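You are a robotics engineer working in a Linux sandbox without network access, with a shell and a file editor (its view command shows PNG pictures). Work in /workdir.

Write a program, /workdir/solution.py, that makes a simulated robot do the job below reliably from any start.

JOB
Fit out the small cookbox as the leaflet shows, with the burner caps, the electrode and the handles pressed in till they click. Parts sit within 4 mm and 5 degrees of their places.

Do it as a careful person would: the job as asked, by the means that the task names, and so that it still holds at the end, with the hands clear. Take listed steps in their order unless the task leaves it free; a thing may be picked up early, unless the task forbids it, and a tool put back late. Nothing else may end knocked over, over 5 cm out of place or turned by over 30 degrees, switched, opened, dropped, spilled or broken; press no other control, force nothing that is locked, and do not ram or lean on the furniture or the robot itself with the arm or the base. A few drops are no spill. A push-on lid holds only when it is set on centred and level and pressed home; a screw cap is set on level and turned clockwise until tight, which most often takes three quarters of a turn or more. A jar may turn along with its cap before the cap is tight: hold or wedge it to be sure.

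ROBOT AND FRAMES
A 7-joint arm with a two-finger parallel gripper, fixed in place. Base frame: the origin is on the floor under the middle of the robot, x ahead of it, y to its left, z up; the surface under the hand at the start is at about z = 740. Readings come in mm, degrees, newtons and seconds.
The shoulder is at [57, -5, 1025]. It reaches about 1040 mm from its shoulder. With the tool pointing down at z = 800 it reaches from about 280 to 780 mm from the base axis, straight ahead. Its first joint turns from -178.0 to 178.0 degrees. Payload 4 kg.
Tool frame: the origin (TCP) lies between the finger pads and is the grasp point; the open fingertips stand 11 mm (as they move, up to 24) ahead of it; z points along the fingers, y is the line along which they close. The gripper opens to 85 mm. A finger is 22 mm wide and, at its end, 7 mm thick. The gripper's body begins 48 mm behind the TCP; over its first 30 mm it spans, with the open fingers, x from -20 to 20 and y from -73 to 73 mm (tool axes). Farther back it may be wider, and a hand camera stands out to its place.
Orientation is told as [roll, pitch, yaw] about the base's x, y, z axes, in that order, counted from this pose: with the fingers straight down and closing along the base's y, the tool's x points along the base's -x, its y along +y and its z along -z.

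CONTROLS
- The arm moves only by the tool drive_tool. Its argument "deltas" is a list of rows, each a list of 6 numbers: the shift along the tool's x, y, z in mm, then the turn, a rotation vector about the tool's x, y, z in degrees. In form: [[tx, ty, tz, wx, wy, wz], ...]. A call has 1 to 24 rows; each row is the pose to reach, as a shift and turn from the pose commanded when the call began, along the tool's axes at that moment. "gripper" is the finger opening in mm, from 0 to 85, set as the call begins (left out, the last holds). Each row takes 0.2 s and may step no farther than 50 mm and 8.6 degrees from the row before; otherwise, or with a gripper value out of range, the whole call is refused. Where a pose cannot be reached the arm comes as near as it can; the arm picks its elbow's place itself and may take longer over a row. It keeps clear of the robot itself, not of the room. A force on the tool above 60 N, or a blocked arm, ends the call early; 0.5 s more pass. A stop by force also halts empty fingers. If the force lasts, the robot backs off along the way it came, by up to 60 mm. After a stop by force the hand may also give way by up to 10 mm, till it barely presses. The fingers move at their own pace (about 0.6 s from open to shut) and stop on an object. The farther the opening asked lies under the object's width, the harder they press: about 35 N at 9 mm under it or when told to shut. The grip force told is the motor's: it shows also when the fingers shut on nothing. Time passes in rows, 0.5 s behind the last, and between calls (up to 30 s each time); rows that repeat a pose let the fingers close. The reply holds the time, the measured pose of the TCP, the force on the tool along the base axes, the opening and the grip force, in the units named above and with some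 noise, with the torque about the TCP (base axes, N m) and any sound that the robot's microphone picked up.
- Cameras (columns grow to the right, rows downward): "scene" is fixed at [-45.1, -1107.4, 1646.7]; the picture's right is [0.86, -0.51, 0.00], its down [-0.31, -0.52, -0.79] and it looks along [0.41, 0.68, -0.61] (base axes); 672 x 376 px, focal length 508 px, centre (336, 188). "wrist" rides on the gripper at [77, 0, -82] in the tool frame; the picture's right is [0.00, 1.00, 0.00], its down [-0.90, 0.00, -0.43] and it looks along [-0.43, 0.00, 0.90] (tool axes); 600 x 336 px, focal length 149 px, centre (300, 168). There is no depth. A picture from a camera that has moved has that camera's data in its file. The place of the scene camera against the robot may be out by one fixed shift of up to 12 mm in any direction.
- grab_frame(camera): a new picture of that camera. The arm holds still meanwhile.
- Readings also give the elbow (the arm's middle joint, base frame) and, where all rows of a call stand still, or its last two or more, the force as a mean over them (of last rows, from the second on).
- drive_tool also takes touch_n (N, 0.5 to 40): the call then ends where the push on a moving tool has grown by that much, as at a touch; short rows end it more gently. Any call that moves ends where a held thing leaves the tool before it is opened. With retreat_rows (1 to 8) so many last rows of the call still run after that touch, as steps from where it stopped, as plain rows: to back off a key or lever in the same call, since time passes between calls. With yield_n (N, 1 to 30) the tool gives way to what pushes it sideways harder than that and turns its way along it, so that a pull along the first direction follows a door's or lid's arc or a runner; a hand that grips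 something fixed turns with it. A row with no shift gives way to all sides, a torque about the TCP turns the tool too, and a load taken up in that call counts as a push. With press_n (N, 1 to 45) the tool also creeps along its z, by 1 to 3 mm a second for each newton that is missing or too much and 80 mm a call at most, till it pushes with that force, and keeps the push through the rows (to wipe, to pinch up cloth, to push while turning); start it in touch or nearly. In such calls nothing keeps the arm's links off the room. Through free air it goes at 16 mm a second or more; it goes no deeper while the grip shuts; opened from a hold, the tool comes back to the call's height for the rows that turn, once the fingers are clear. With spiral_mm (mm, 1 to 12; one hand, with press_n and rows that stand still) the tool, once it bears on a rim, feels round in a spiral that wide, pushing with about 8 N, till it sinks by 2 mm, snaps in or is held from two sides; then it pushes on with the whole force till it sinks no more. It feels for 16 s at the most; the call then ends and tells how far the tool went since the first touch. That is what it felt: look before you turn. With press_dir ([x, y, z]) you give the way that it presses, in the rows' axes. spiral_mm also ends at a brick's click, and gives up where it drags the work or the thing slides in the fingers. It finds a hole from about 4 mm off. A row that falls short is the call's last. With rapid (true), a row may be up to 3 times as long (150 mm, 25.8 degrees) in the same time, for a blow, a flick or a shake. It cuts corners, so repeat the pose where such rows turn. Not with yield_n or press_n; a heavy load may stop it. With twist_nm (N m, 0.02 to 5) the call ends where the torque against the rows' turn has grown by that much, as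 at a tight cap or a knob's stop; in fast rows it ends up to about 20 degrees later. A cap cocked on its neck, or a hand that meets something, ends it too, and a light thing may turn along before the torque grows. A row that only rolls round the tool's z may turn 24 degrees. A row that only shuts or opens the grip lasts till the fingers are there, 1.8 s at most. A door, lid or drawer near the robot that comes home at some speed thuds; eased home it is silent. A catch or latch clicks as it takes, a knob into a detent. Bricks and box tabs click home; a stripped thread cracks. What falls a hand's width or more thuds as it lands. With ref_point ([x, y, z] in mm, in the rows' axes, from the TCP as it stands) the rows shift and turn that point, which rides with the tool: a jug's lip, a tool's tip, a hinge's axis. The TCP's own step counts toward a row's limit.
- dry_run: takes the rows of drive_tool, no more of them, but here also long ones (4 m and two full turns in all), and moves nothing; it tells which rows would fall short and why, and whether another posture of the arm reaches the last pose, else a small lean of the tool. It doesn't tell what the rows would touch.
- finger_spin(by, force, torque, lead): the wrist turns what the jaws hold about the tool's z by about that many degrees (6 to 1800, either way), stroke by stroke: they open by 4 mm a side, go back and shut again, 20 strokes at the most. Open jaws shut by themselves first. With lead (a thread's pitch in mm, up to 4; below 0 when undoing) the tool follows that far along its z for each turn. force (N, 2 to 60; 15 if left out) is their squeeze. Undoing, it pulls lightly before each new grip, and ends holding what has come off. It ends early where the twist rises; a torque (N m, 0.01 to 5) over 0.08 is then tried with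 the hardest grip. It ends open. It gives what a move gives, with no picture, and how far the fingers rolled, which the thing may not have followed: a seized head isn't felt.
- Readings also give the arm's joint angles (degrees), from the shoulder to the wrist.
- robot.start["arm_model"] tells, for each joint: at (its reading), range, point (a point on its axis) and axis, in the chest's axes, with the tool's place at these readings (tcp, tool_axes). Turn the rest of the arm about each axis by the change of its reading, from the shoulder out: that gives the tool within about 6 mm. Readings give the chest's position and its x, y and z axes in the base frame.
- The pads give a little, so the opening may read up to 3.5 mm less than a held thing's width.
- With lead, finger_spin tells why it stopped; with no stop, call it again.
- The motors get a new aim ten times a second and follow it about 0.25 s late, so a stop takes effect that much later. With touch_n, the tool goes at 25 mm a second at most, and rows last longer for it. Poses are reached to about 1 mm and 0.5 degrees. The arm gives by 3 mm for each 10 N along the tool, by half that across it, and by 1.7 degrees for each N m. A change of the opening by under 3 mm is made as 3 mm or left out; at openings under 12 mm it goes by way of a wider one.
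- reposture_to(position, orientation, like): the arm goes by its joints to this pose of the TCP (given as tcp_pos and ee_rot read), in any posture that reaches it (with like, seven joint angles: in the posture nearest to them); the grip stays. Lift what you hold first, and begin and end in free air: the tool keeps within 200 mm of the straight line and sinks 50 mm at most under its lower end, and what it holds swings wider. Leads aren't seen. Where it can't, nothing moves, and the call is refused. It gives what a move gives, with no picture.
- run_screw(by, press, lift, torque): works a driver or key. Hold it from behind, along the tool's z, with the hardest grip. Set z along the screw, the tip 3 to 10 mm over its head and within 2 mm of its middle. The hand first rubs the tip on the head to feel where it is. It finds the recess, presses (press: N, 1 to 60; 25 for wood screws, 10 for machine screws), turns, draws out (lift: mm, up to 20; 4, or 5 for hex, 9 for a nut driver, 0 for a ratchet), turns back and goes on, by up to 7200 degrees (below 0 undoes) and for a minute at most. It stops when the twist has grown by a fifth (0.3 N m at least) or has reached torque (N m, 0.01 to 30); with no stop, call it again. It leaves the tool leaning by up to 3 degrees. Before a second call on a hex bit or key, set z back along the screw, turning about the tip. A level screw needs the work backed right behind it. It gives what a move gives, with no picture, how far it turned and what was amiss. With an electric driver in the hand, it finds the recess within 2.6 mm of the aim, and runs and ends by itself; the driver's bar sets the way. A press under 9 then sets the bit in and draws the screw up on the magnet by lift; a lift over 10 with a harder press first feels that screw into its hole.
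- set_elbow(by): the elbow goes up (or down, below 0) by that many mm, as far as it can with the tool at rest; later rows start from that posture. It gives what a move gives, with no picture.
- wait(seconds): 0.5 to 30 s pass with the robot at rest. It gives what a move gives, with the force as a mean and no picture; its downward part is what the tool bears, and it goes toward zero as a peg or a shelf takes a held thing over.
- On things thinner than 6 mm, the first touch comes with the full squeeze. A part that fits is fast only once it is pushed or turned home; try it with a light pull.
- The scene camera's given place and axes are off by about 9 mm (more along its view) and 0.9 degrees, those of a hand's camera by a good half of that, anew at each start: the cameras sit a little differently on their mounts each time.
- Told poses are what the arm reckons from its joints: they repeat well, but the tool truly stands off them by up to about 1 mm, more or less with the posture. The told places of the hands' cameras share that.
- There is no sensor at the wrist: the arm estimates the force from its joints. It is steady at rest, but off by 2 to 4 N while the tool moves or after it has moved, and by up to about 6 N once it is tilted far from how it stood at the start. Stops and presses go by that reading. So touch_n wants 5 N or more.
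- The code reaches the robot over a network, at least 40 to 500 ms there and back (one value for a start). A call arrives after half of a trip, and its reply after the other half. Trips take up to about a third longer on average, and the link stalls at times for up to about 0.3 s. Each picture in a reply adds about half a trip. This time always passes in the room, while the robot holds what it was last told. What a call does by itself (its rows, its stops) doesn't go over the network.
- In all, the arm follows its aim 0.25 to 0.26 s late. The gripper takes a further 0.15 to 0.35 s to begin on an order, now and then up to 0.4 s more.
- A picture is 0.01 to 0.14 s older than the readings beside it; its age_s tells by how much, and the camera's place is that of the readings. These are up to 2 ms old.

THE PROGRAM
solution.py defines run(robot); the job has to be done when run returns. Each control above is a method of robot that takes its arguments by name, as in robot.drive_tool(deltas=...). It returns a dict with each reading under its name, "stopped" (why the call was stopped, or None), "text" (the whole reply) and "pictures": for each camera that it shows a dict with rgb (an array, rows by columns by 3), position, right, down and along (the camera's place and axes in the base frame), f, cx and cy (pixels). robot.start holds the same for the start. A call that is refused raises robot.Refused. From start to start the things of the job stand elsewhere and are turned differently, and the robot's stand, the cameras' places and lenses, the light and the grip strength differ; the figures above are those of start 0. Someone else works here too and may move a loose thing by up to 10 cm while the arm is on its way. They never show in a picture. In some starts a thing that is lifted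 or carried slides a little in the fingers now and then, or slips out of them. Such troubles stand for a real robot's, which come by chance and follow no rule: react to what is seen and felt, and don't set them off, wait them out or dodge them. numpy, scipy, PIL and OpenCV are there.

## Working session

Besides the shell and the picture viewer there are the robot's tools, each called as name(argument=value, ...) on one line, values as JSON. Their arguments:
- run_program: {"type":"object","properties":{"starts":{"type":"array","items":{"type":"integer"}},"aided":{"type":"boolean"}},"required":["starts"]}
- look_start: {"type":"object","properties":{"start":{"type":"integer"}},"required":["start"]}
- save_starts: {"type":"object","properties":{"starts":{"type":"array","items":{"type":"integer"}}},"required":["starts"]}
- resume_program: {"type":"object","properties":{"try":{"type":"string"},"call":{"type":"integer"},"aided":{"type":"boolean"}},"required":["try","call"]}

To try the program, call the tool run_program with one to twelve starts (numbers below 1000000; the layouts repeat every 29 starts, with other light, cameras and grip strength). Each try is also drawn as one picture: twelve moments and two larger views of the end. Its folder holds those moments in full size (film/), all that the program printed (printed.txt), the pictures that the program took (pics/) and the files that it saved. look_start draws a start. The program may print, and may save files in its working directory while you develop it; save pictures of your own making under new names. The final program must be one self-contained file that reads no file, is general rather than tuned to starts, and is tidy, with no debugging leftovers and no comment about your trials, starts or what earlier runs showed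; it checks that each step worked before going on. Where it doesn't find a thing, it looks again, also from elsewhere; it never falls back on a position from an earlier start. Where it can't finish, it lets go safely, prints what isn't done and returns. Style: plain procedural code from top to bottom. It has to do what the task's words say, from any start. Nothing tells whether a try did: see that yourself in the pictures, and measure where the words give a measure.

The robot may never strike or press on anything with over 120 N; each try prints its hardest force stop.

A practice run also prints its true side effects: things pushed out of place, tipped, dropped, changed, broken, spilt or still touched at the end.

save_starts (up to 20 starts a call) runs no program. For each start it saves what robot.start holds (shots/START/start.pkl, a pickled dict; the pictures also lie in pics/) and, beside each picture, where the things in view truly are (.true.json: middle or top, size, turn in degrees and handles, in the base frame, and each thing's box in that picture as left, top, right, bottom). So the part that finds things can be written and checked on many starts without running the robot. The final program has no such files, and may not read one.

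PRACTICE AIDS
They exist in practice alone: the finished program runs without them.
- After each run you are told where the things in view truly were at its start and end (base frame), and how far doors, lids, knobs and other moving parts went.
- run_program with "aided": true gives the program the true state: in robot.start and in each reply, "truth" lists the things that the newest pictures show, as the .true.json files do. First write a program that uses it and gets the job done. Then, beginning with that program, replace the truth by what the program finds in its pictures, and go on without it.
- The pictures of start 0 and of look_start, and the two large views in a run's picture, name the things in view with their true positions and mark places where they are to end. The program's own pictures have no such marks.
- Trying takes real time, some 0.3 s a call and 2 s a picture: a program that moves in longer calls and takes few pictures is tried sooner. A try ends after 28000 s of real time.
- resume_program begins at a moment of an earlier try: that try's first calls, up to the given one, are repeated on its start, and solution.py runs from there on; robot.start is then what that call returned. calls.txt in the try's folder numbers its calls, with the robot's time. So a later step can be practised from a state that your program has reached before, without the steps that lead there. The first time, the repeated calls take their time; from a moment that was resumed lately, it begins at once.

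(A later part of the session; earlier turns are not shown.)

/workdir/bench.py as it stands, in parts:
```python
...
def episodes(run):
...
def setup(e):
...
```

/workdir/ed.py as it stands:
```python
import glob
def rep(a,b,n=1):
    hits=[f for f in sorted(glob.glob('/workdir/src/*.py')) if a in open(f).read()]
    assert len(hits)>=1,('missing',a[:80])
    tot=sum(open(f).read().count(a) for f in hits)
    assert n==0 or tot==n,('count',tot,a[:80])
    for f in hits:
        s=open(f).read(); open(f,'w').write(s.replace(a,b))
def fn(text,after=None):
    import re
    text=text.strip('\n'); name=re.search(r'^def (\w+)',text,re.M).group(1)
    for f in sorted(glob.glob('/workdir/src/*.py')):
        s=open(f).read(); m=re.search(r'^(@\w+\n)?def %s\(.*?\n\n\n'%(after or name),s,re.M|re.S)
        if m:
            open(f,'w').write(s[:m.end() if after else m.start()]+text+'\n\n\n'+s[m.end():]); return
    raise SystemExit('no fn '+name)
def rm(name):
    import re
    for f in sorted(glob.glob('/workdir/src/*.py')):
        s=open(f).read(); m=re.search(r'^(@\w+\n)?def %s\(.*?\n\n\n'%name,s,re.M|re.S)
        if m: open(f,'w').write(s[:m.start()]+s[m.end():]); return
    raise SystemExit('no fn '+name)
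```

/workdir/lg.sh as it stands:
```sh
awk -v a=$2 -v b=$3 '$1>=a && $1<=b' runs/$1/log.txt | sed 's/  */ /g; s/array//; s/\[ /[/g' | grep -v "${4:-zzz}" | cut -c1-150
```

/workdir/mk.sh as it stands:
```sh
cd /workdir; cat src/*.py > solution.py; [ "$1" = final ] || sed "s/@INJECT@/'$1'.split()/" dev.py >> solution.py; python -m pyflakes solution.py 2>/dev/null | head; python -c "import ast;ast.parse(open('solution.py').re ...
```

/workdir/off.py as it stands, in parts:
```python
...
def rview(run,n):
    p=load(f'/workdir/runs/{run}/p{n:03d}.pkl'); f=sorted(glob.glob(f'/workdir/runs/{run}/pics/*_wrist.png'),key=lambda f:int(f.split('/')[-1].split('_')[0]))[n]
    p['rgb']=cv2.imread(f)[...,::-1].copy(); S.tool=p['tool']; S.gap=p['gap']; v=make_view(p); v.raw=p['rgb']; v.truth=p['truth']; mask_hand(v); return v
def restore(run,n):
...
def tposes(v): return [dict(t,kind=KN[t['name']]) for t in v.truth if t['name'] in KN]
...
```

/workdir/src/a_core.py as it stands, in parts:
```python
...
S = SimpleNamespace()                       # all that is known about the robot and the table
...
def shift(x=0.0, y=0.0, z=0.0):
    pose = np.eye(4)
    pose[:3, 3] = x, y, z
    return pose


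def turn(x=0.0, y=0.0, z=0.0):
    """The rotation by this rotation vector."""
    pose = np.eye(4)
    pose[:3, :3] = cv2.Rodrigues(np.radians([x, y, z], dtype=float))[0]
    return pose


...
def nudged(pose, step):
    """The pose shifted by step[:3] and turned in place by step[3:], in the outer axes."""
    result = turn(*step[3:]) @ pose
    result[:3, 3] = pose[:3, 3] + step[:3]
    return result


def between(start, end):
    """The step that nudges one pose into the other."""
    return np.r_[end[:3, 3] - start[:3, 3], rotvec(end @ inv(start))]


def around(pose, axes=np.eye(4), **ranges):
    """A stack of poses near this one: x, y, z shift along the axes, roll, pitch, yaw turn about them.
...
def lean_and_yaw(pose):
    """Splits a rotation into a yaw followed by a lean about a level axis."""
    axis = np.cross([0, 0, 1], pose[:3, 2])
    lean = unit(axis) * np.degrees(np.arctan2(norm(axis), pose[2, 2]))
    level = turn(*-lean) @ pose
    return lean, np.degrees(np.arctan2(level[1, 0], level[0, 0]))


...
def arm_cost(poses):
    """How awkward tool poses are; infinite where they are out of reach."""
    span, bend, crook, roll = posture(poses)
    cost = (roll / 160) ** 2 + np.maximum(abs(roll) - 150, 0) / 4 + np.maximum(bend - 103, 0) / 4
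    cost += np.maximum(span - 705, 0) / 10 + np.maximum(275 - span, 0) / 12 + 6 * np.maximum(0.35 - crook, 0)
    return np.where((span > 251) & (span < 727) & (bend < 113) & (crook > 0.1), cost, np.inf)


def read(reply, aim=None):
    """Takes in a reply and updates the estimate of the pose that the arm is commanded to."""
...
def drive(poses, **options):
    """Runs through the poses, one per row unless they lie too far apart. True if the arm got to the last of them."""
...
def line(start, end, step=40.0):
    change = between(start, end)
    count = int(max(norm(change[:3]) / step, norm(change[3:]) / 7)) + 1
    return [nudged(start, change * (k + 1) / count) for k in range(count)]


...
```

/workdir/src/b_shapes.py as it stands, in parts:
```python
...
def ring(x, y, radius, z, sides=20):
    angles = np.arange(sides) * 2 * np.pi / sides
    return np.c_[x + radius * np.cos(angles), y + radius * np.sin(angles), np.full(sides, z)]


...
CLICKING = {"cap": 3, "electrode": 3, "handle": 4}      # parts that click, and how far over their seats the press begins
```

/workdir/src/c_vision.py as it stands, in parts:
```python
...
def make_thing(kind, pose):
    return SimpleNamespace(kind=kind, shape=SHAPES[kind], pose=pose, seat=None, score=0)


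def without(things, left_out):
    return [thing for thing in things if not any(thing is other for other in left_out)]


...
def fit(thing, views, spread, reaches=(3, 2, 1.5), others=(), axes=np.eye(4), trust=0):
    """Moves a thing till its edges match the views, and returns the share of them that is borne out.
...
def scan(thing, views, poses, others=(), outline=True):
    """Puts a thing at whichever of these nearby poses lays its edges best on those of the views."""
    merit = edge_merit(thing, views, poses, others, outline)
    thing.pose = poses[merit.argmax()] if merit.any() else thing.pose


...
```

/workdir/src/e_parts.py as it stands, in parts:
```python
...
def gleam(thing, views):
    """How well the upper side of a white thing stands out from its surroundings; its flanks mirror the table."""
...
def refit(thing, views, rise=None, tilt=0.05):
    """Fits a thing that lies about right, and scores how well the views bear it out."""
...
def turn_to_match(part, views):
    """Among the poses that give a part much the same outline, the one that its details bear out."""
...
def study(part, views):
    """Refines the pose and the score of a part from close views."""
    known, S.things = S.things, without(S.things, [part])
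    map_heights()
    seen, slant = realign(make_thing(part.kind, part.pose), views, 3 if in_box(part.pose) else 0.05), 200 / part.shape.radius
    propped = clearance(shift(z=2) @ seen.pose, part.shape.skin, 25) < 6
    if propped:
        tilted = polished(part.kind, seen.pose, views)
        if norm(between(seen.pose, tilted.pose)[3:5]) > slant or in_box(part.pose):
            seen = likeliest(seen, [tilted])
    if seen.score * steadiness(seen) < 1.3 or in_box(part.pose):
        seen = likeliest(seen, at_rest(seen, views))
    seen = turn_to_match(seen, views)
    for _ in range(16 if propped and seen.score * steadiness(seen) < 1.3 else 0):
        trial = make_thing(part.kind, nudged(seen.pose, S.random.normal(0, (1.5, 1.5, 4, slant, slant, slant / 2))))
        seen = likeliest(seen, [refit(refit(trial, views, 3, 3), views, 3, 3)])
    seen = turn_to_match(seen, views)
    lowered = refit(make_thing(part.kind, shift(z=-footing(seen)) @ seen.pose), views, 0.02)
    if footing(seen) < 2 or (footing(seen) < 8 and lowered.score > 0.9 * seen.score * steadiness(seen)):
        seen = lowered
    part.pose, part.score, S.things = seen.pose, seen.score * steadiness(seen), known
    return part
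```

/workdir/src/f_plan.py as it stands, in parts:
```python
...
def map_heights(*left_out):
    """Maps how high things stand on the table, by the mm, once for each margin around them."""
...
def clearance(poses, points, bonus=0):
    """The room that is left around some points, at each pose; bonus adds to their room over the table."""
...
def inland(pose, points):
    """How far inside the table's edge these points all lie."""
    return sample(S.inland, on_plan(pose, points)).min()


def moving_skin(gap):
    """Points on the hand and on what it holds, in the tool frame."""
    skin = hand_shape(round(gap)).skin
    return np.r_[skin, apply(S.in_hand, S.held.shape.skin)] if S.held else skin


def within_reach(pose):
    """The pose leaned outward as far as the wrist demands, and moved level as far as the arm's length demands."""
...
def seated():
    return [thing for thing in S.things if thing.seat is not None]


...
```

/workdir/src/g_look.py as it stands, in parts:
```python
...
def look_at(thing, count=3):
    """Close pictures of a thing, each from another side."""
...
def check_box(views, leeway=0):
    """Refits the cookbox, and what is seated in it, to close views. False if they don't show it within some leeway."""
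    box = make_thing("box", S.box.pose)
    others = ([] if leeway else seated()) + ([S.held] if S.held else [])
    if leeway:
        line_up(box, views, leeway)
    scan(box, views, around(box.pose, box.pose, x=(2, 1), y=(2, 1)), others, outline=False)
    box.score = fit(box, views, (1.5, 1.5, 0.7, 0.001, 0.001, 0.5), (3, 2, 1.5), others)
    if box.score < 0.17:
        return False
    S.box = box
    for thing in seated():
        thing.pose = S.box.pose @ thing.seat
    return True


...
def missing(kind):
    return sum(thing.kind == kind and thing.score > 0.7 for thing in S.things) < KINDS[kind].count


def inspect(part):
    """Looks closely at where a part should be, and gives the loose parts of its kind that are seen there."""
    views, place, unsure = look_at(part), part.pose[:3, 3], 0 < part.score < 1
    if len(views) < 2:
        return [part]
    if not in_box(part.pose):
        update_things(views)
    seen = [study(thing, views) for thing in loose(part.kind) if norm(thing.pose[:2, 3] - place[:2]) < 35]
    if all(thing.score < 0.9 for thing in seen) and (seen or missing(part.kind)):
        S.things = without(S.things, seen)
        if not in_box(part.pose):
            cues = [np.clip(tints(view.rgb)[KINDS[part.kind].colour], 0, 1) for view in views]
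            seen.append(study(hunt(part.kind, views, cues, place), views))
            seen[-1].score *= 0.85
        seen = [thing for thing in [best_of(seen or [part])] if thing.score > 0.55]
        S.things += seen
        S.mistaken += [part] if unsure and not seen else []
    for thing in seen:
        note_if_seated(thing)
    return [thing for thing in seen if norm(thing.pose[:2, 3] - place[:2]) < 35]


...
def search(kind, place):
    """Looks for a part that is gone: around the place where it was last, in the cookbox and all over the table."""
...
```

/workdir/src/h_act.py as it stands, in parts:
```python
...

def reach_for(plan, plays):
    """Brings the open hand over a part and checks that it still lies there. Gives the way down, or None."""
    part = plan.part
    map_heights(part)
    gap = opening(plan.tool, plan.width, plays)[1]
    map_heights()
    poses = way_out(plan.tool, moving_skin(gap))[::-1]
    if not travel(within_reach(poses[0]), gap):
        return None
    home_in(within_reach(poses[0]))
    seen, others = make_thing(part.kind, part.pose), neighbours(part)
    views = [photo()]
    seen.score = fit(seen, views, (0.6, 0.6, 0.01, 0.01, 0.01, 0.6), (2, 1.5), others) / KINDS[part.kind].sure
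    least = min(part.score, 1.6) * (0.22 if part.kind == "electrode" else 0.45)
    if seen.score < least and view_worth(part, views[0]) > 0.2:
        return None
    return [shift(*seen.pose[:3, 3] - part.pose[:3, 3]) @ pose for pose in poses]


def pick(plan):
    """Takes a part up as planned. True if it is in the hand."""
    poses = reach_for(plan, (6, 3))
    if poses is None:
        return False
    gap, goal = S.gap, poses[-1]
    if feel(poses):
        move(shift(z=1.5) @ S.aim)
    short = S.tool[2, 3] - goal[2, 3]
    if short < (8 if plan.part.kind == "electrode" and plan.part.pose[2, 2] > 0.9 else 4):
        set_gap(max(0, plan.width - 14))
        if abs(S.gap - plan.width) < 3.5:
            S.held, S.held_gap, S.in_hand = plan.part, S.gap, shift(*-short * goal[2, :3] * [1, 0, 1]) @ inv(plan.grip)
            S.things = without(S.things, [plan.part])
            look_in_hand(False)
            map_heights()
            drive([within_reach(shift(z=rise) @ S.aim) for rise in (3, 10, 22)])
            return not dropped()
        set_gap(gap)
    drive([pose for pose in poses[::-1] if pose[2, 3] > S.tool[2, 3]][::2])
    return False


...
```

View /workdir/v/a.png

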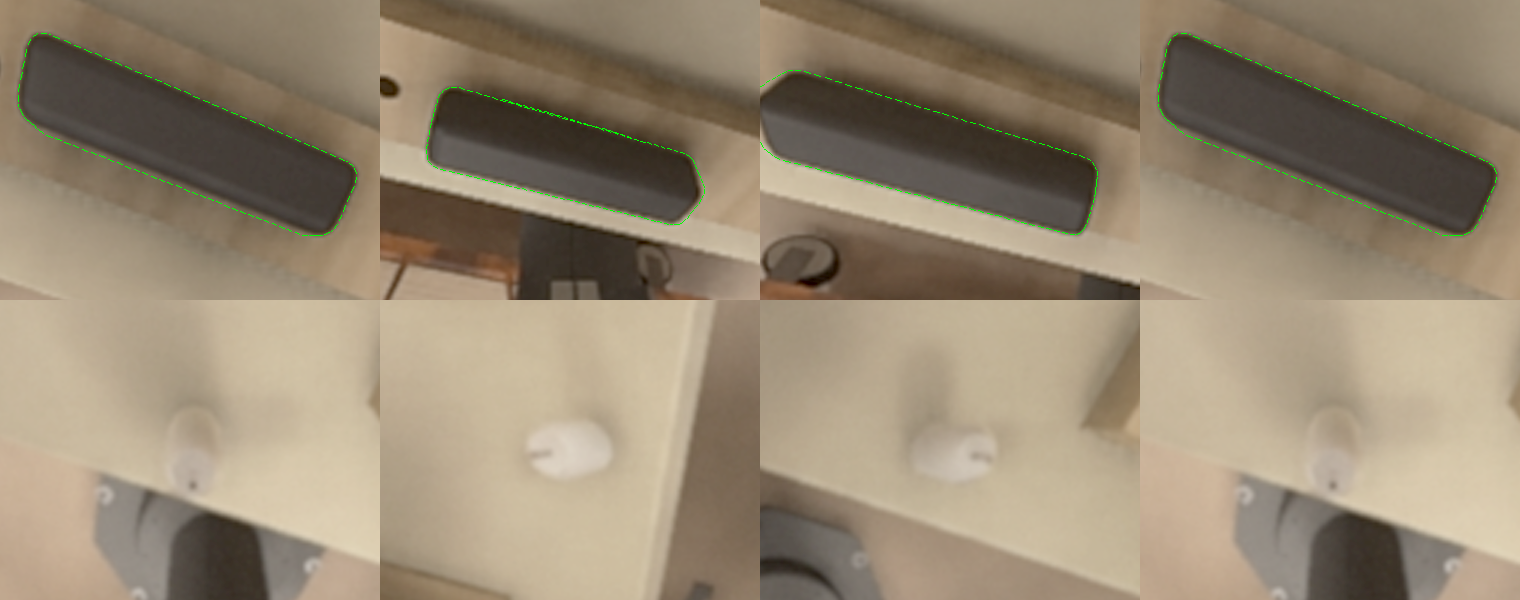

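```bash
cd /workdir && export OMP_NUM_THREADS=1 OPENBLAS_NUM_THREADS=1; cat > t15.py <<'EOF'
from bench import *
import collections
E=collections.defaultdict(list)
def variant(V,z,do_scan,reaches):
    box=make_thing('box',S.box.pose if z==0.7 else shift(z=S.frame[2,3]-S.box.pose[2,3])@S.box.pose); others=seated()+([S.held] if S.held else [])
    if do_scan: scan(box,V,around(box.pose,box.pose,x=(2,1),y=(2,1)),others,outline=False)
    box.score=fit(box,V,(1.5,1.5,z,0.001,0.001,0.5),reaches,others); return box
for run in sys.argv[1:]:
    R=collections.defaultdict(list)
    for l in open(f'runs/{run}/log.txt'):
        m=re.search(r' p(\d+) +check_box',l)
        if not m: continue
        n=int(m.group(1)); restore(run,n); V=[rview(run,k) for k in (range(n-3,n+1) if not S.held else [n])]
        t=[t for v in V for t in tposes(v) if t['kind']=='box']
        if not t: continue
        T=shift(*t[0]['centre'][:2],740)@turn(z=t[0]['yaw']+90)
        for name,a in dict(now=(0.7,1,(3,2,1.5)),z15=(0.15,1,(3,2,1.5)),z05=(0.05,1,(3,2,1.5)),z05n=(0.05,0,(2,1.5))).items():
            b=variant(V,*a); R[name].append([*between(shift(),inv(T)@b.pose)[[0,1,2,5]],b.score,len(V)])
    for k,v in R.items():
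        v=np.array(v); v[:,:4]-=np.median(v[:,:4],0); E[k]+=list(v)
for k,v in E.items():
    v=np.array(v)
    for n in 1,4: w=v[v[:,5]==n]; print(k,n,len(w),'rms',w[:,:4].std(0),'max',abs(w[:,:4]).max(0),'score %.3f'%w[:,4].mean())
EOF
python t15.py 020_start76 017_start51 020_start75 020_start70 > /tmp/a.txt & python t15.py 019_start42 019_start56 020_start82 020_start84 > /tmp/b.txt; wait; cat /tmp/a.txt /tmp/b.txt
cat > /tmp/q.py <<'EOF'
import sys; sys.path.insert(0,'/workdir')
from bench import *
for run in sorted(os.listdir('runs')):
    if run[:3] not in ('018','019','020'): continue
    for e in [e for e in episodes(run) if e['kind']=='electrode'][:1]:
        V,p=setup(e); T=[t for v in V for t in tposes(v) if t['kind']=='electrode']
        if not T or T[0]['tilt']>5: continue
        S.things=without(S.things,[p]); t=make_thing('electrode',shift(*T[0]['centre'])); refit(t,V,1); g=gleam(t,V); print(run[4:],'%.2f g%.2f'%(t.score,g),end=' | ')
EOF
python /tmp/q.py
```

```text
now 1 60 rms [0.49 0.32 0.81 0.09] max [2.1  1.15 2.78 0.57] score 0.460
now 4 59 rms [0.46 0.4  0.51 0.05] max [2.9  2.63 2.55 0.27] score 0.409
z15 1 60 rms [0.31 0.28 0.28 0.05] max [0.9  0.93 0.67 0.12] score 0.457
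z15 4 59 rms [0.15 0.16 0.16 0.03] max [0.41 0.59 0.51 0.16] score 0.411
z05 1 60 rms [0.31 0.37 0.1  0.05] max [0.84 1.1  0.23 0.13] score 0.445
z05 4 59 rms [0.15 0.16 0.08 0.03] max [0.44 0.55 0.27 0.18] score 0.410
z05n 1 60 rms [0.52 0.46 0.09 0.09] max [2.73 1.47 0.23 0.42] score 0.439
z05n 4 59 rms [0.27 0.15 0.08 0.07] max [1.77 0.5  0.26 0.47] score 0.409
now 1 52 rms [0.25 0.28 0.35 0.05] max [0.78 0.98 1.3  0.18] score 0.592
now 4 57 rms [0.11 0.13 0.11 0.02] max [0.27 0.42 0.35 0.05] score 0.569
z15 1 52 rms [0.23 0.26 0.18 0.05] max [0.79 0.95 0.44 0.17] score 0.589
z15 4 57 rms [0.11 0.13 0.1  0.02] max [0.26 0.42 0.31 0.05] score 0.569
z05 1 52 rms [0.24 0.27 0.09 0.05] max [0.88 0.82 0.21 0.17] score 0.581
z05 4 57 rms [0.1  0.12 0.06 0.02] max [0.22 0.42 0.17 0.05] score 0.568
z05n 1 52 rms [0.21 0.26 0.09 0.04] max [0.51 0.81 0.21 0.17] score 0.581
z05n 4 57 rms [0.1  0.12 0.06 0.02] max [0.24 0.42 0.17 0.06] score 0.568
start30 1.28 g1.00 | start32 1.23 g0.62 | start33 1.59 g1.00 | start34 1.97 g1.00 | start42 2.25 g0.99 | start45 1.93 g0.83 | start48 1.51 g1.00 | start49 1.72 g1.00 | start56 1.73 g1.00 | start57 1.12 g0.95 | start36 1.66 g1.00 | start42 2.26 g1.00 | start54 1.35 g1.00 | start56 1.96 g1.00 | start57 1.19 g1.00 | start58 1.48 g0.99 | start60 1.36 g1.00 | start64 1.36 g0.96 | start66 1.60 g1.00 | start67 1.50 g1.00 | start68 1.03 g1.00 | start69 1.14 g1.00 | start59 1.66 g1.00 | start69 1.12 g1.00 | start70 1.19 g0.95 | start72 1.88 g0.82 | start73 1.70 g1.00 | start75 0.67 g0.98 | start76 1.65 g0.99 | start79 1.36 g1.00 | start80 1.56 g1.00 | start81 1.90 g1.00 | start82 1.30 g0.93 | start84 1.77 g1.00 | 
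```

```bash
cd /workdir && export OMP_NUM_THREADS=1 OPENBLAS_NUM_THREADS=1; cat > /tmp/e5.py <<'EOF'
import sys; sys.path.insert(0,'/workdir')
from ed import *
rep('''    box = make_thing("box", S.box.pose)
    others = ([]''','''    box = make_thing("box", shift(z=S.frame[2, 3] - S.box.pose[2, 3]) @ S.box.pose)
    others = ([]''')
rep('(1.5, 1.5, 0.7, 0.001, 0.001, 0.5)','(1.5, 1.5, 0.15, 0.001, 0.001, 0.5)')
rep('''    views, place, unsure = look_at(part), part.pose[:3, 3], 0 < part.score < 1
''','''    views, place, earlier = look_at(part), part.pose[:3, 3], part.score
''')
rep('''    if all(thing.score < 0.9 for thing in seen) and (seen or missing(part.kind)):
''','''    for thing in seen:      # the electrode is faint, but two sightings that agree bear each other out
        if thing.kind == "electrode" and earlier > 0.6 and norm(thing.pose[:3, 3] - place) < 6:
            thing.score *= 1.6
    if all(thing.score < 0.9 for thing in seen) and (seen or missing(part.kind)):
''')
rep('''[part] if unsure and not seen else []''','''[part] if 0 < earlier < 1 and not seen else []''')
rep('''    seen = turn_to_match(seen, views)
    lowered =''','''    seen = turn_to_match(seen, views)
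    lean = lean_and_yaw(seen.pose)[0]
    if part.kind in CLICKING and norm(lean) < 9:      # so small a lean hardly shows on a small part
        upright = refit(make_thing(part.kind, nudged(seen.pose, np.r_[0, 0, 0, -lean])), views, 1, 0.01)
        seen = upright if upright.score > 0.8 * seen.score else seen
    lowered =''')
fn('''
def draw_inland():
    """Brings the held part away from the table's edge as low as there is room, before it is lifted higher."""
    skin, place = moving_skin(S.gap), S.in_hand[:3, 3]
    start = inland(S.aim, place)
    for rise in range(0, 70, 8) if start < 75 else ():
        up = shift(z=rise) @ S.aim
        ends = np.array([shift(*way) @ up for way in ring(0, 0, 105 - start, 0)])
        ends = [end for end in ends[arm_cost(ends) < 3]
                if inland(end, place) > 70 + start / 3 and clearance(line(up, end, 8), skin).min() >= 10]
        if ends:
            drive([up, max(ends, key=lambda end: inland(end, place))])
            return
''',after='reach_for')
rep('''            drive([within_reach(shift(z=rise) @ S.aim) for rise in (3, 10, 22)])
''','''            if drive([within_reach(shift(z=rise) @ S.aim) for rise in (3, 10, 22)]):
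                draw_inland()
''')
EOF
python /tmp/e5.py; python bench.py 020_start76:156 020_start75:83 020_start76:143; cat > /tmp/q.py <<'EOF'
import sys; sys.path.insert(0,'/workdir')
from bench import *
for run in sorted(os.listdir('runs')):
    if run[:3] not in ('019','020'): continue
    for n in re.findall(r' p(\d+) +pick \(True',open(f'runs/{run}/log.txt').read()):
        restore(run,int(n)); map_heights(); S.aim=shift(z=22)@S.aim; a=inland(S.aim,S.in_hand[:3,3]); R=[]
        off.drive=lambda p:R.append((inv(S.frame)@p[1])[:3,3]-(inv(S.frame)@S.aim)[:3,3]); t=time.time(); draw_inland()
        if a<55 or (a<75 and not R): print(run[9:],S.held.kind,round(a),R and R[0].round(),'%.1f'%(time.time()-t),end=' | ')
EOF
python /tmp/q.py; bash lg.sh 020_start69 887 1060 "check_box\|update_th\|look_in\|reach_for\|pick\|lay True"; bash lg.sh 020_start59 297 370 "check_box\|look_in\|reach_for\|pick\|lay True"
```

```text
ok   020_start76:156 handle s1.5 e2/0 1s
ok   020_start75:83 electrode s0.8 e1/0 7s
ok   020_start76:143 handle s1.3 e1/0 2s
36 burner 42 [60. 20.  8.] 0.0 | 36 tube 28 [ 73. -24.   8.] 0.2 | 36 electrode 17 [88.  0.  0.] 0.1 | 42 cap 19 [ 85. -14.   0.] 0.0 | 54 burner 52 [53. -0. -0.] 0.0 | 54 burner 18 [ 83. -27.  16.] 0.0 | 56 burner 31 [74.  0.  8.] 0.0 | 57 tube 15 [90. -0. 32.] 0.0 | 58 burner 54 [52. -0. 16.] 0.0 | 60 electrode 14 [ 86. -28.  -0.] 0.0 | 60 handle 20 [85.  0.  8.] 0.0 | 60 handle 19 [86.  0.  8.] 0.0 | 66 burner 30 [75. -0.  8.] 0.0 | 66 electrode 16 [88. -0. -0.] 0.0 | 68 tube 22 [83.  0.  0.] 0.0 | 68 handle 17 [ 84. -27.   0.] 0.0 | 59 handle 12 [ 83. -42.  40.] 0.0 | 69 electrode 30 [75. -0.  8.] 0.0 | 69 handle 23 [82. -0.  8.] 0.0 | 72 handle 18 [87. -0.  8.] 0.0 | 73 handle 24 [ 80. -13.   8.] 0.0 | 75 electrode 18 [ 77. -39.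   8.] 0.0 | 76 electrode 16 [ 88. -14.  -0.] 0.0 | 79 cap 34 [71.  0. -0.] 0.0 | 81 electrode 23 [82. -0. -0.] 0.0 | 84 burner 24 [66. 48.  8.] 0.0 |  887 c441 p156 confirm True handle s1.00 TRUE[-0.5 -0.2 -0. ] y-0.1 t0 
 887 c441 p156 seat True 
 896 c447 p159 study handle [-151.3 52.6 10.1] yaw131 tilt90 s1.48 TRUE[0.2 -0.8 0.1] y-33.7 t90 views 3 
 896 c447 p159 >> lay handle cost 85.7 lean 10,10 grip [23.3 16.9 0. ] to [-186. -252. 10.] yaw150 tilt90
 922 c460 p162 feel (True, 'left -1.4', ([-186.3, -251.8, 8.5])) 
 933 c468 p165 study handle [-186.1 -251.5 10.2] yaw150 tilt90 s0.98 TRUE[0.3 -0.6 -0.1] y-0.1 t90 views 3 
 933 c468 p165 >> lay handle cost 68.7 lean 32,58 grip [-10. 17.7 0. ] to [-186. -252. 45.] yaw150 tilt90
 962 c482 p168 feel (True, 'left -0.1', ([-186.1, -252.3, 44.7])) 
 976 c490 p171 study handle [-187. -252.1 45. ] yaw8 tilt90 s1.34 TRUE[0.2 -1. 0.2] y-37.6 t90 views 3 
 976 c490 p171 >> lay handle cost 16.2 lean 32,32 grip [-16. 13.7 -0. ] to [-186. -252. 45.] yaw150 tilt90
1002 c503 p174 feel (True, 'left 0.2', ([-186.1, -251.7, 44.9])) 
1014 c511 p177 study handle [-185.6 -252.6 45. ] yaw-115 tilt90 s1.43 TRUE[-0.1 -0.5 0.2] y-35.7 t90 views 3 
1014 c511 p177 >> seat handle cost 8.3 lean 58,32 grip [-10.5 0. 33.2] to [-0.1 155.1 83.2] yaw0 tilt0
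1051 c526 p180 feel (False, 'left -0.0', ([0.7, 155.2, 87. ])) 
1060 c531 p180 ! heard: snap F [-9.8, -2.3, 29.7] gap 0.0 
 297 c167 p63 confirm True cap s1.00 TRUE[0.4 -0.2 0.2] t0 
 297 c167 p63 seat True 
 297 c167 p63 next_move NONE tube [13s]
 315 c173 p66 study tube [-141. 97.4 7. ] yaw98 tilt0 s2.00 TRUE[0.8 0.2 0.2] y-0.1 t0 views 3 
 315 c173 p66 >> slide tube cost 5.9 lean 0,0 grip [0. 8. 29.7] to [-165.8 173.5 7. ] yaw98 tilt0
 323 c177 p67 feel (True, 'left -0.1', '') 
 331 c181 p67 slide True 
 339 c187 p70 study tube [-163.6 170.6 7. ] yaw98 tilt0 s2.03 TRUE[0.1 -0.1 0.2] y0.0 t0 views 3 
 339 c187 p70 >> seat tube cost 0.6 lean 0,0 grip [0. 0. 19.5] to [20. -0. 37.8] yaw-90 tilt0
 367 c201 p73 feel (True, 'left -0.5', ([20.2, -0.2, 37.3])) 
```

```bash
cd /workdir && cp -r src old/src_ctx7b; bash mk.sh ""
```

```text
1892 solution.py
```

run_program(starts=[61,62,63,65,71,74,77,78,83,85,86,87], aided=true)

```text
start 61: the program ran to its end; ended at 993 s after 508 calls; force stops 0; side effects: none; picture: runs/021_start61/film.png
truly, at the start (base frame, mm): short burner middle [414.0, 245.0, 751.0], turned -6.0 degrees; small grate middle [521.0, -434.0, 745.0], turned -10.0 degrees; short burner middle [503.0, 269.0, 759.0], turned 180.0 degrees; small grate middle [812.0, -382.0, 745.0], turned -90.0 degrees; short heat tent middle [599.0, 278.0, 752.0], turned 0.0 degrees; short heat tent middle [665.0, 273.0, 752.0], turned 3.0 degrees; short heat tent middle [754.0, 358.0, 752.0], turned 166.0 degrees; crossover tube middle [533.0, 18.0, 747.0], turned -84.0 degrees; burner cap middle [470.0, 134.0, 749.0], turned 132.0 degrees; burner cap middle [485.0, -194.0, 749.0], turned 34.0 degrees; carry handle middle [446.0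, 19.0, 763.0], turned 0.0 degrees; carry handle middle [412.0, -160.0, 757.0], turned -2.0 degrees; spark electrode middle [549.0, 165.0, 760.0], turned -61.0 degrees; small cookbox middle [669.0, -59.0, 786.0], turned -90.0 degrees
truly, at the end (base frame, mm): short burner middle [666.0, 13.0, 778.0], turned -90.0 degrees; small grate middle [670.0, 9.0, 827.0], turned 90.0 degrees; small grate middle [669.0, -127.0, 827.0], turned -90.0 degrees; short heat tent middle [669.0, 13.0, 806.0], turned -90.0 degrees; short heat tent middle [669.0, -59.0, 806.0], turned -90.0 degrees; short heat tent middle [670.0, -131.0, 806.0], turned 90.0 degrees; crossover tube middle [689.0, -59.0, 778.0], turned 90.0 degrees; carry handle middle [669.0, -214.0, 823.0], turned -90.0 degrees; carry handle middle [669.0, 96.0, 823.0], turned 90.0 degrees; small cookbox middle [669.0, -59.0, 786.0], turned -90.0 degrees; cookbox leaflet middle [903.0, -58.0, 873.0], turned -87.0 degrees
The cookbox is fitted out.

start 62: the program ran to its end; ended at 849 s after 501 calls; force stops 0; side effects: none; picture: runs/021_start62/film.png
truly, at the start (base frame, mm): short burner middle [299.0, 469.0, 759.0], turned 180.0 degrees; small grate middle [325.0, -205.0, 745.0], turned 171.0 degrees; short burner middle [353.0, 469.0, 759.0], turned 180.0 degrees; small grate middle [587.0, -230.0, 745.0], turned 95.0 degrees; short heat tent middle [417.0, 508.0, 752.0], turned 3.0 degrees; short heat tent middle [498.0, 575.0, 752.0], turned -178.0 degrees; short heat tent middle [696.0, 459.0, 752.0], turned 22.0 degrees; crossover tube middle [253.0, 145.0, 747.0], turned -98.0 degrees; burner cap middle [346.0, 57.0, 749.0], turned -180.0 degrees; burner cap middle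 [358.0, -37.0, 749.0], turned 28.0 degrees; carry handle middle [437.0, 370.0, 757.0], turned 74.0 degrees; carry handle middle [575.0, -104.0, 757.0], turned 53.0 degrees; spark electrode middle [378.0, 47.0, 760.0], turned -170.0 degrees; small cookbox middle [519.0, 141.0, 786.0], turned -90.0 degrees; cookbox leaflet middle [791.0, 89.0, 873.0], turned -86.0 degrees
truly, at the end (base frame, mm): small grate middle [519.0, 208.0, 827.0], turned -90.0 degrees; small grate middle [520.0, 73.0, 827.0], turned 90.0 degrees; short heat tent middle [520.0, 69.0, 806.0], turned -90.0 degrees; short heat tent middle [520.0, 141.0, 806.0], turned 90.0 degrees; short heat tent middle [520.0, 214.0, 806.0], turned -90.0 degrees; crossover tube middle [539.0, 142.0, 778.0], turned -90.0 degrees; carry handle middle [519.0, -14.0, 823.0], turned 89.0 degrees; carry handle middle [519.0, 296.0, 823.0], turned 90.0 degrees; small cookbox middle [519.0, 141.0, 786.0], turned -90.0 degrees
The cookbox is fitted out.

start 63: the program ran to its end; ended at 1007 s after 535 calls; force stops 0; side effects: none; picture: runs/021_start63/film.png
truly, at the start (base frame, mm): short burner middle [499.0, 269.0, 759.0], turned 180.0 degrees; small grate middle [535.0, -386.0, 745.0], turned 4.0 degrees; short burner middle [553.0, 269.0, 759.0], turned 180.0 degrees; small grate middle [786.0, -441.0, 745.0], turned 93.0 degrees; short heat tent middle [619.0, 273.0, 752.0], turned 6.0 degrees; short heat tent middle [715.0, 275.0, 752.0], turned -14.0 degrees; short heat tent middle [848.0, 261.0, 752.0], turned -171.0 degrees; crossover tube middle [571.0, -122.0, 747.0], turned 96.0 degrees; burner cap middle [634.0, 135.0, 749.0], turned 78.0 degrees; carry handle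 middle [476.0, 131.0, 750.0], turned -79.0 degrees; carry handle middle [496.0, -140.0, 763.0], turned 0.0 degrees; spark electrode middle [462.0, 197.0, 760.0], turned 135.0 degrees
truly, at the end (base frame, mm): small grate middle [719.0, 8.0, 827.0], turned 90.0 degrees; small grate middle [719.0, -127.0, 827.0], turned 90.0 degrees; short heat tent middle [719.0, 13.0, 806.0], turned -90.0 degrees; short heat tent middle [720.0, -59.0, 806.0], turned -90.0 degrees; short heat tent middle [719.0, -131.0, 806.0], turned -90.0 degrees; crossover tube middle [739.0, -58.0, 778.0], turned 90.0 degrees; carry handle middle [719.0, -214.0, 823.0], turned -90.0 degrees; carry handle middle [719.0, 96.0, 823.0], turned 90.0 degrees; small cookbox middle [719.0, -59.0, 786.0], turned -90.0 degrees
The cookbox is fitted out.

start 65: the program ran to its end; ended at 1167 s after 587 calls; force stops 0; side effects: none; picture: runs/021_start65/film.png
truly, at the start (base frame, mm): short burner middle [426.0, 271.0, 756.0], turned -169.0 degrees; small grate middle [511.0, -299.0, 745.0], turned 0.0 degrees; short burner middle [471.0, 490.0, 752.0], turned 31.0 degrees; small grate middle [729.0, -274.0, 745.0], turned -32.0 degrees; short heat tent middle [592.0, 370.0, 752.0], turned 1.0 degrees; short heat tent middle [690.0, 411.0, 752.0], turned -6.0 degrees; short heat tent middle [787.0, 372.0, 752.0], turned 15.0 degrees; crossover tube middle [413.0, -58.0, 747.0], turned 92.0 degrees; burner cap middle [646.0, 257.0, 749.0], turned -28.0 degrees; burner cap middle [472.0, -170.0, 749.0], turned -104.0 degrees; carry handle middle [515.0, 176.0, 757.0], turned -156.0 degrees; carry handle middle [446.0, -40.0, 763.0], turned 0.0 degrees; spark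 electrode middle [401.0, 381.0, 760.0], turned -72.0 degrees; small cookbox middle [669.0, 41.0, 786.0], turned -90.0 degrees
truly, at the end (base frame, mm): short burner middle [666.0, -31.0, 778.0], turned -90.0 degrees; small grate middle [669.0, 109.0, 827.0], turned 90.0 degrees; short burner middle [667.0, 114.0, 778.0], turned -90.0 degrees; small grate middle [670.0, -26.0, 827.0], turned -90.0 degrees; short heat tent middle [669.0, 41.0, 806.0], turned -90.0 degrees; short heat tent middle [670.0, 113.0, 806.0], turned -90.0 degrees; short heat tent middle [668.0, -31.0, 806.0], turned -90.0 degrees; crossover tube middle [689.0, 41.0, 778.0], turned -90.0 degrees; carry handle middle [669.0, 196.0, 823.0], turned -90.0 degrees; carry handle middle [669.0, -114.0, 823.0], turned 90.0 degrees; small cookbox middle [669.0, 41.0, 786.0], turned -90.0 degrees
The cookbox is fitted out.

start 71: the program ran to its end; ended at 916 s after 554 calls; force stops 0; side effects: none; picture: runs/021_start71/film.png
truly, at the start (base frame, mm): short burner middle [472.0, -92.0, 759.0], turned 135.0 degrees; small grate middle [55.0, -581.0, 745.0], turned -45.0 degrees; short burner middle [510.0, -130.0, 759.0], turned 135.0 degrees; small grate middle [222.0, -775.0, 745.0], turned 111.0 degrees; short heat tent middle [560.0, -183.0, 752.0], turned -55.0 degrees; short heat tent middle [661.0, -252.0, 752.0], turned -45.0 degrees; short heat tent middle [737.0, -320.0, 752.0], turned -28.0 degrees; crossover tube middle [367.0, -305.0, 747.0], turned -127.0 degrees; burner cap middle [294.0, -319.0, 749.0], turned -140.0 degrees; burner cap middle [7.0, -493.0, 749.0], turned 115.0 degrees; carry handle middle [293.0, -267.0, 763.0], turned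 -45.0 degrees; carry handle middle [216.0, -440.0, 750.0], turned 83.0 degrees; spark electrode middle [155.0, -479.0, 760.0], turned 26.0 degrees; small cookbox middle [396.0, -479.0, 786.0], turned -135.0 degrees
truly, at the end (base frame, mm): small grate middle [445.0, -432.0, 827.0], turned 45.0 degrees; small grate middle [349.0, -527.0, 827.0], turned -135.0 degrees; short heat tent middle [397.0, -479.0, 806.0], turned 45.0 degrees; short heat tent middle [447.0, -428.0, 806.0], turned -135.0 degrees; short heat tent middle [345.0, -530.0, 806.0], turned -135.0 degrees; crossover tube middle [410.0, -493.0, 778.0], turned -135.0 degrees; carry handle middle [506.0, -370.0, 823.0], turned 45.0 degrees; carry handle middle [287.0, -589.0, 823.0], turned 45.0 degrees; small cookbox middle [396.0, -479.0, 786.0], turned -135.0 degrees
The cookbox is fitted out.

start 74: the program ran to its end; ended at 950 s after 553 calls; force stops 0; side effects: none; picture: runs/021_start74/film.png
truly, at the start (base frame, mm): short burner middle [449.0, 269.0, 759.0], turned 180.0 degrees; small grate middle [479.0, -399.0, 745.0], turned -1.0 degrees; short burner middle [503.0, 269.0, 759.0], turned 180.0 degrees; small grate middle [692.0, -351.0, 745.0], turned 64.0 degrees; short heat tent middle [585.0, 238.0, 752.0], turned 170.0 degrees; short heat tent middle [750.0, 222.0, 752.0], turned 5.0 degrees; short heat tent middle [825.0, 205.0, 752.0], turned 3.0 degrees; crossover tube middle [494.0, 77.0, 747.0], turned -110.0 degrees; burner cap middle [515.0, -231.0, 749.0], turned -91.0 degrees; burner cap middle [509.0, -131.0, 749.0], turned -110.0 degrees; carry handle middle [673.0, 241.0, 757.0], turned 155.0 degrees; carry handle middle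 [446.0, -140.0, 763.0], turned 0.0 degrees; spark electrode middle [532.0, 454.0, 760.0], turned 102.0 degrees; small cookbox middle [669.0, -59.0, 786.0], turned -90.0 degrees
truly, at the end (base frame, mm): short burner middle [661.0, 11.0, 778.0], turned -93.0 degrees; small grate middle [664.0, 6.0, 827.0], turned 87.0 degrees; short burner middle [654.0, -133.0, 778.0], turned -92.0 degrees; small grate middle [657.0, -128.0, 827.0], turned 87.0 degrees; short heat tent middle [660.0, -61.0, 806.0], turned 87.0 degrees; short heat tent middle [664.0, 11.0, 806.0], turned -93.0 degrees; short heat tent middle [656.0, -132.0, 806.0], turned 87.0 degrees; crossover tube middle [680.0, -62.0, 778.0], turned -93.0 degrees; carry handle middle [668.0, 94.0, 823.0], turned 87.0 degrees; carry handle middle [653.0, -216.0, 823.0], turned -93.0 degrees; small cookbox middle [661.0, -61.0, 786.0], turned -93.0 degrees
The cookbox is fitted out.

start 77: the program ran to its end; ended at 892 s after 535 calls; force stops 0; side effects: none; picture: runs/021_start77/film.png
truly, at the start (base frame, mm): short burner middle [21.0, 472.0, 759.0], turned -135.0 degrees; small grate middle [560.0, 16.0, 745.0], turned 21.0 degrees; short burner middle [60.0, 510.0, 759.0], turned -135.0 degrees; small grate middle [772.0, 264.0, 745.0], turned 153.0 degrees; short heat tent middle [132.0, 555.0, 752.0], turned 36.0 degrees; short heat tent middle [166.0, 640.0, 752.0], turned 41.0 degrees; short heat tent middle [296.0, 725.0, 752.0], turned -96.0 degrees; crossover tube middle [109.0, 400.0, 747.0], turned -125.0 degrees; burner cap middle [197.0, 395.0, 749.0], turned 105.0 degrees; burner cap middle [370.0, 224.0, 749.0], turned -43.0 degrees; carry handle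 middle [196.0, 293.0, 763.0], turned 45.0 degrees; carry handle middle [245.0, 172.0, 750.0], turned -132.0 degrees; spark electrode middle [317.0, 277.0, 760.0], turned -140.0 degrees; small cookbox middle [409.0, 396.0, 786.0], turned -45.0 degrees
truly, at the end (base frame, mm): small grate middle [456.0, 349.0, 827.0], turned 135.0 degrees; small grate middle [361.0, 444.0, 827.0], turned 135.0 degrees; short heat tent middle [409.0, 397.0, 806.0], turned -45.0 degrees; short heat tent middle [460.0, 346.0, 806.0], turned -45.0 degrees; short heat tent middle [357.0, 448.0, 806.0], turned -45.0 degrees; crossover tube middle [423.0, 411.0, 778.0], turned -45.0 degrees; carry handle middle [518.0, 287.0, 823.0], turned -45.0 degrees; carry handle middle [299.0, 506.0, 823.0], turned 135.0 degrees; small cookbox middle [409.0, 396.0, 786.0], turned -45.0 degrees
The cookbox is fitted out.

start 78: the program ran to its end; ended at 994 s after 552 calls; force stops 0; side effects: none; picture: runs/021_start78/film.png
truly, at the start (base frame, mm): short burner middle [399.0, 319.0, 759.0], turned 180.0 degrees; small grate middle [457.0, -309.0, 745.0], turned 172.0 degrees; short burner middle [453.0, 319.0, 759.0], turned 180.0 degrees; small grate middle [683.0, -338.0, 745.0], turned -83.0 degrees; short heat tent middle [521.0, 329.0, 752.0], turned 2.0 degrees; short heat tent middle [631.0, 331.0, 752.0], turned -20.0 degrees; short heat tent middle [822.0, 389.0, 752.0], turned -164.0 degrees; crossover tube middle [486.0, 71.0, 747.0], turned -89.0 degrees; burner cap middle [467.0, 194.0, 749.0], turned 55.0 degrees; burner cap middle [775.0, -189.0, 749.0], turned 23.0 degrees; carry handle middle [445.0, -153.0, 760.0], turned 78.0 degrees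; carry handle middle [473.0, -48.0, 757.0], turned 167.0 degrees; spark electrode middle [429.0, 207.0, 760.0], turned -165.0 degrees
truly, at the end (base frame, mm): short burner middle [616.0, -81.0, 778.0], turned -90.0 degrees; small grate middle [619.0, 58.0, 827.0], turned -90.0 degrees; short burner middle [617.0, 63.0, 778.0], turned -90.0 degrees; small grate middle [620.0, -76.0, 827.0], turned -90.0 degrees; short heat tent middle [619.0, 63.0, 806.0], turned -90.0 degrees; short heat tent middle [619.0, -9.0, 806.0], turned -90.0 degrees; short heat tent middle [619.0, -81.0, 806.0], turned 90.0 degrees; crossover tube middle [639.0, -9.0, 778.0], turned 90.0 degrees; carry handle middle [619.0, -164.0, 823.0], turned 90.0 degrees; carry handle middle [619.0, 146.0, 823.0], turned 90.0 degrees; small cookbox middle [619.0, -9.0, 786.0], turned -90.0 degrees
The cookbox is fitted out.

start 83: the program ran to its end; ended at 755 s after 464 calls; force stops 0; side effects: none; picture: runs/021_start83/film.png
truly, at the start (base frame, mm): short burner middle [385.0, 549.0, 751.0], turned 25.0 degrees; small grate middle [451.0, -225.0, 745.0], turned 1.0 degrees; short burner middle [353.0, 332.0, 750.0], turned 176.0 degrees; small grate middle [668.0, -231.0, 745.0], turned 180.0 degrees; short heat tent middle [542.0, 441.0, 752.0], turned 2.0 degrees; short heat tent middle [622.0, 441.0, 752.0], turned 0.0 degrees; short heat tent middle [764.0, 383.0, 752.0], turned -86.0 degrees; crossover tube middle [468.0, 161.0, 747.0], turned 73.0 degrees; burner cap middle [454.0, 310.0, 749.0], turned -101.0 degrees; burner cap middle [406.0, 280.0, 749.0], turned -6.0 degrees; carry handle middle [396.0, 169.0, 763.0], turned 0.0 degrees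; carry handle middle [396.0, 10.0, 763.0], turned 0.0 degrees; spark electrode middle [433.0, 432.0, 764.0], turned -49.0 degrees; small cookbox middle [619.0, 91.0, 786.0], turned -90.0 degrees
truly, at the end (base frame, mm): small grate middle [620.0, 24.0, 827.0], turned 90.0 degrees; small grate middle [619.0, 159.0, 827.0], turned -90.0 degrees; short heat tent middle [619.0, 19.0, 806.0], turned -90.0 degrees; short heat tent middle [619.0, 91.0, 806.0], turned -90.0 degrees; short heat tent middle [619.0, 163.0, 806.0], turned -90.0 degrees; crossover tube middle [639.0, 91.0, 778.0], turned 90.0 degrees; carry handle middle [619.0, -64.0, 823.0], turned -90.0 degrees; carry handle middle [619.0, 246.0, 823.0], turned -90.0 degrees; small cookbox middle [619.0, 91.0, 786.0], turned -90.0 degrees
The cookbox is fitted out.

start 85: the program ran to its end; ended at 900 s after 458 calls; force stops 0; side effects: none; picture: runs/021_start85/film.png
truly, at the start (base frame, mm): short burner middle [267.0, 542.0, 750.0], turned 180.0 degrees; small grate middle [348.0, -174.0, 745.0], turned -2.0 degrees; short burner middle [353.0, 469.0, 759.0], turned 180.0 degrees; small grate middle [604.0, -226.0, 745.0], turned 94.0 degrees; short heat tent middle [419.0, 474.0, 752.0], turned -9.0 degrees; short heat tent middle [520.0, 515.0, 752.0], turned -10.0 degrees; short heat tent middle [637.0, 505.0, 752.0], turned 7.0 degrees; crossover tube middle [372.0, 203.0, 747.0], turned 78.0 degrees; burner cap middle [341.0, 103.0, 749.0], turned -137.0 degrees; burner cap middle [378.0, 26.0, 749.0], turned 123.0 degrees; carry handle middle [296.0, 219.0, 763.0], turned 0.0 degrees; carry handle middle [312.0, -30.0, 757.0], turned 97.0 degrees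; spark electrode middle [366.0, 327.0, 760.0], turned -112.0 degrees; small cookbox middle [519.0, 141.0, 786.0], turned -90.0 degrees
truly, at the end (base frame, mm): small grate middle [520.0, 210.0, 827.0], turned 90.0 degrees; small grate middle [520.0, 74.0, 827.0], turned 90.0 degrees; short heat tent middle [519.0, 141.0, 806.0], turned -90.0 degrees; short heat tent middle [519.0, 70.0, 806.0], turned -90.0 degrees; short heat tent middle [519.0, 214.0, 806.0], turned 90.0 degrees; crossover tube middle [540.0, 141.0, 778.0], turned 90.0 degrees; carry handle middle [519.0, -14.0, 823.0], turned -90.0 degrees; carry handle middle [519.0, 296.0, 823.0], turned 90.0 degrees; small cookbox middle [519.0, 141.0, 786.0], turned -90.0 degrees; cookbox leaflet middle [751.0, 105.0, 873.0], turned -91.0 degrees
The cookbox is fitted out.

start 86: the program ran to its end; ended at 977 s after 491 calls; force stops 0; side effects: none; picture: runs/021_start86/film.png
truly, at the start (base frame, mm): short burner middle [349.0, 319.0, 759.0], turned 180.0 degrees; small grate middle [431.0, -427.0, 745.0], turned 2.0 degrees; short burner middle [403.0, 319.0, 759.0], turned 180.0 degrees; small grate middle [680.0, -343.0, 745.0], turned 92.0 degrees; short heat tent middle [474.0, 299.0, 752.0], turned -2.0 degrees; short heat tent middle [548.0, 291.0, 752.0], turned 0.0 degrees; short heat tent middle [777.0, 245.0, 752.0], turned -75.0 degrees; crossover tube middle [297.0, 29.0, 747.0], turned 93.0 degrees; burner cap middle [421.0, 155.0, 749.0], turned 54.0 degrees; burner cap middle [484.0, -218.0, 749.0], turned -41.0 degrees; carry handle middle [346.0, 69.0, 763.0], turned 0.0 degrees; carry handle middle [407.0, 21.0, 757.0], turned 11.0 degrees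; spark electrode middle [600.0, 350.0, 760.0], turned 4.0 degrees; small cookbox middle [569.0, -9.0, 786.0], turned -90.0 degrees; cookbox leaflet middle [829.0, -38.0, 873.0], turned -86.0 degrees
truly, at the end (base frame, mm): small grate middle [570.0, 58.0, 827.0], turned 90.0 degrees; short burner middle [567.0, -81.0, 778.0], turned -90.0 degrees; small grate middle [570.0, -76.0, 827.0], turned 90.0 degrees; short heat tent middle [569.0, -9.0, 806.0], turned -90.0 degrees; short heat tent middle [569.0, 63.0, 806.0], turned -90.0 degrees; short heat tent middle [569.0, -81.0, 806.0], turned -90.0 degrees; crossover tube middle [589.0, -9.0, 778.0], turned -90.0 degrees; carry handle middle [569.0, -164.0, 823.0], turned -90.0 degrees; carry handle middle [569.0, 146.0, 823.0], turned 90.0 degrees; small cookbox middle [569.0, -9.0, 786.0], turned -90.0 degrees
The cookbox is fitted out.

start 87: the program ran to its end; ended at 1100 s after 561 calls; force stops 0; side effects: none; picture: runs/021_start87/film.png
truly, at the start (base frame, mm): short burner middle [389.0, 365.0, 754.0], turned -166.0 degrees; small grate middle [436.0, -461.0, 745.0], turned -22.0 degrees; short burner middle [453.0, 269.0, 759.0], turned 180.0 degrees; small grate middle [678.0, -434.0, 745.0], turned -8.0 degrees; short heat tent middle [528.0, 258.0, 752.0], turned -166.0 degrees; short heat tent middle [649.0, 278.0, 752.0], turned 12.0 degrees; short heat tent middle [797.0, 265.0, 752.0], turned 23.0 degrees; crossover tube middle [453.0, -10.0, 747.0], turned -69.0 degrees; burner cap middle [437.0, 119.0, 749.0], turned 82.0 degrees; burner cap middle [410.0, 169.0, 749.0], turned 131.0 degrees; carry handle middle [396.0, 19.0, 763.0], turned 0.0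 degrees; carry handle middle [457.0, -274.0, 757.0], turned -69.0 degrees; spark electrode middle [476.0, 72.0, 760.0], turned -43.0 degrees
truly, at the end (base frame, mm): small grate middle [620.0, 9.0, 827.0], turned 90.0 degrees; small grate middle [619.0, -126.0, 827.0], turned 90.0 degrees; short heat tent middle [619.0, -59.0, 806.0], turned 90.0 degrees; short heat tent middle [620.0, 13.0, 806.0], turned -90.0 degrees; short heat tent middle [619.0, -131.0, 806.0], turned 90.0 degrees; crossover tube middle [639.0, -58.0, 778.0], turned 90.0 degrees; carry handle middle [619.0, 96.0, 823.0], turned -90.0 degrees; carry handle middle [619.0, -214.0, 823.0], turned -90.0 degrees; small cookbox middle [619.0, -59.0, 786.0], turned -90.0 degrees
The cookbox is fitted out.
```

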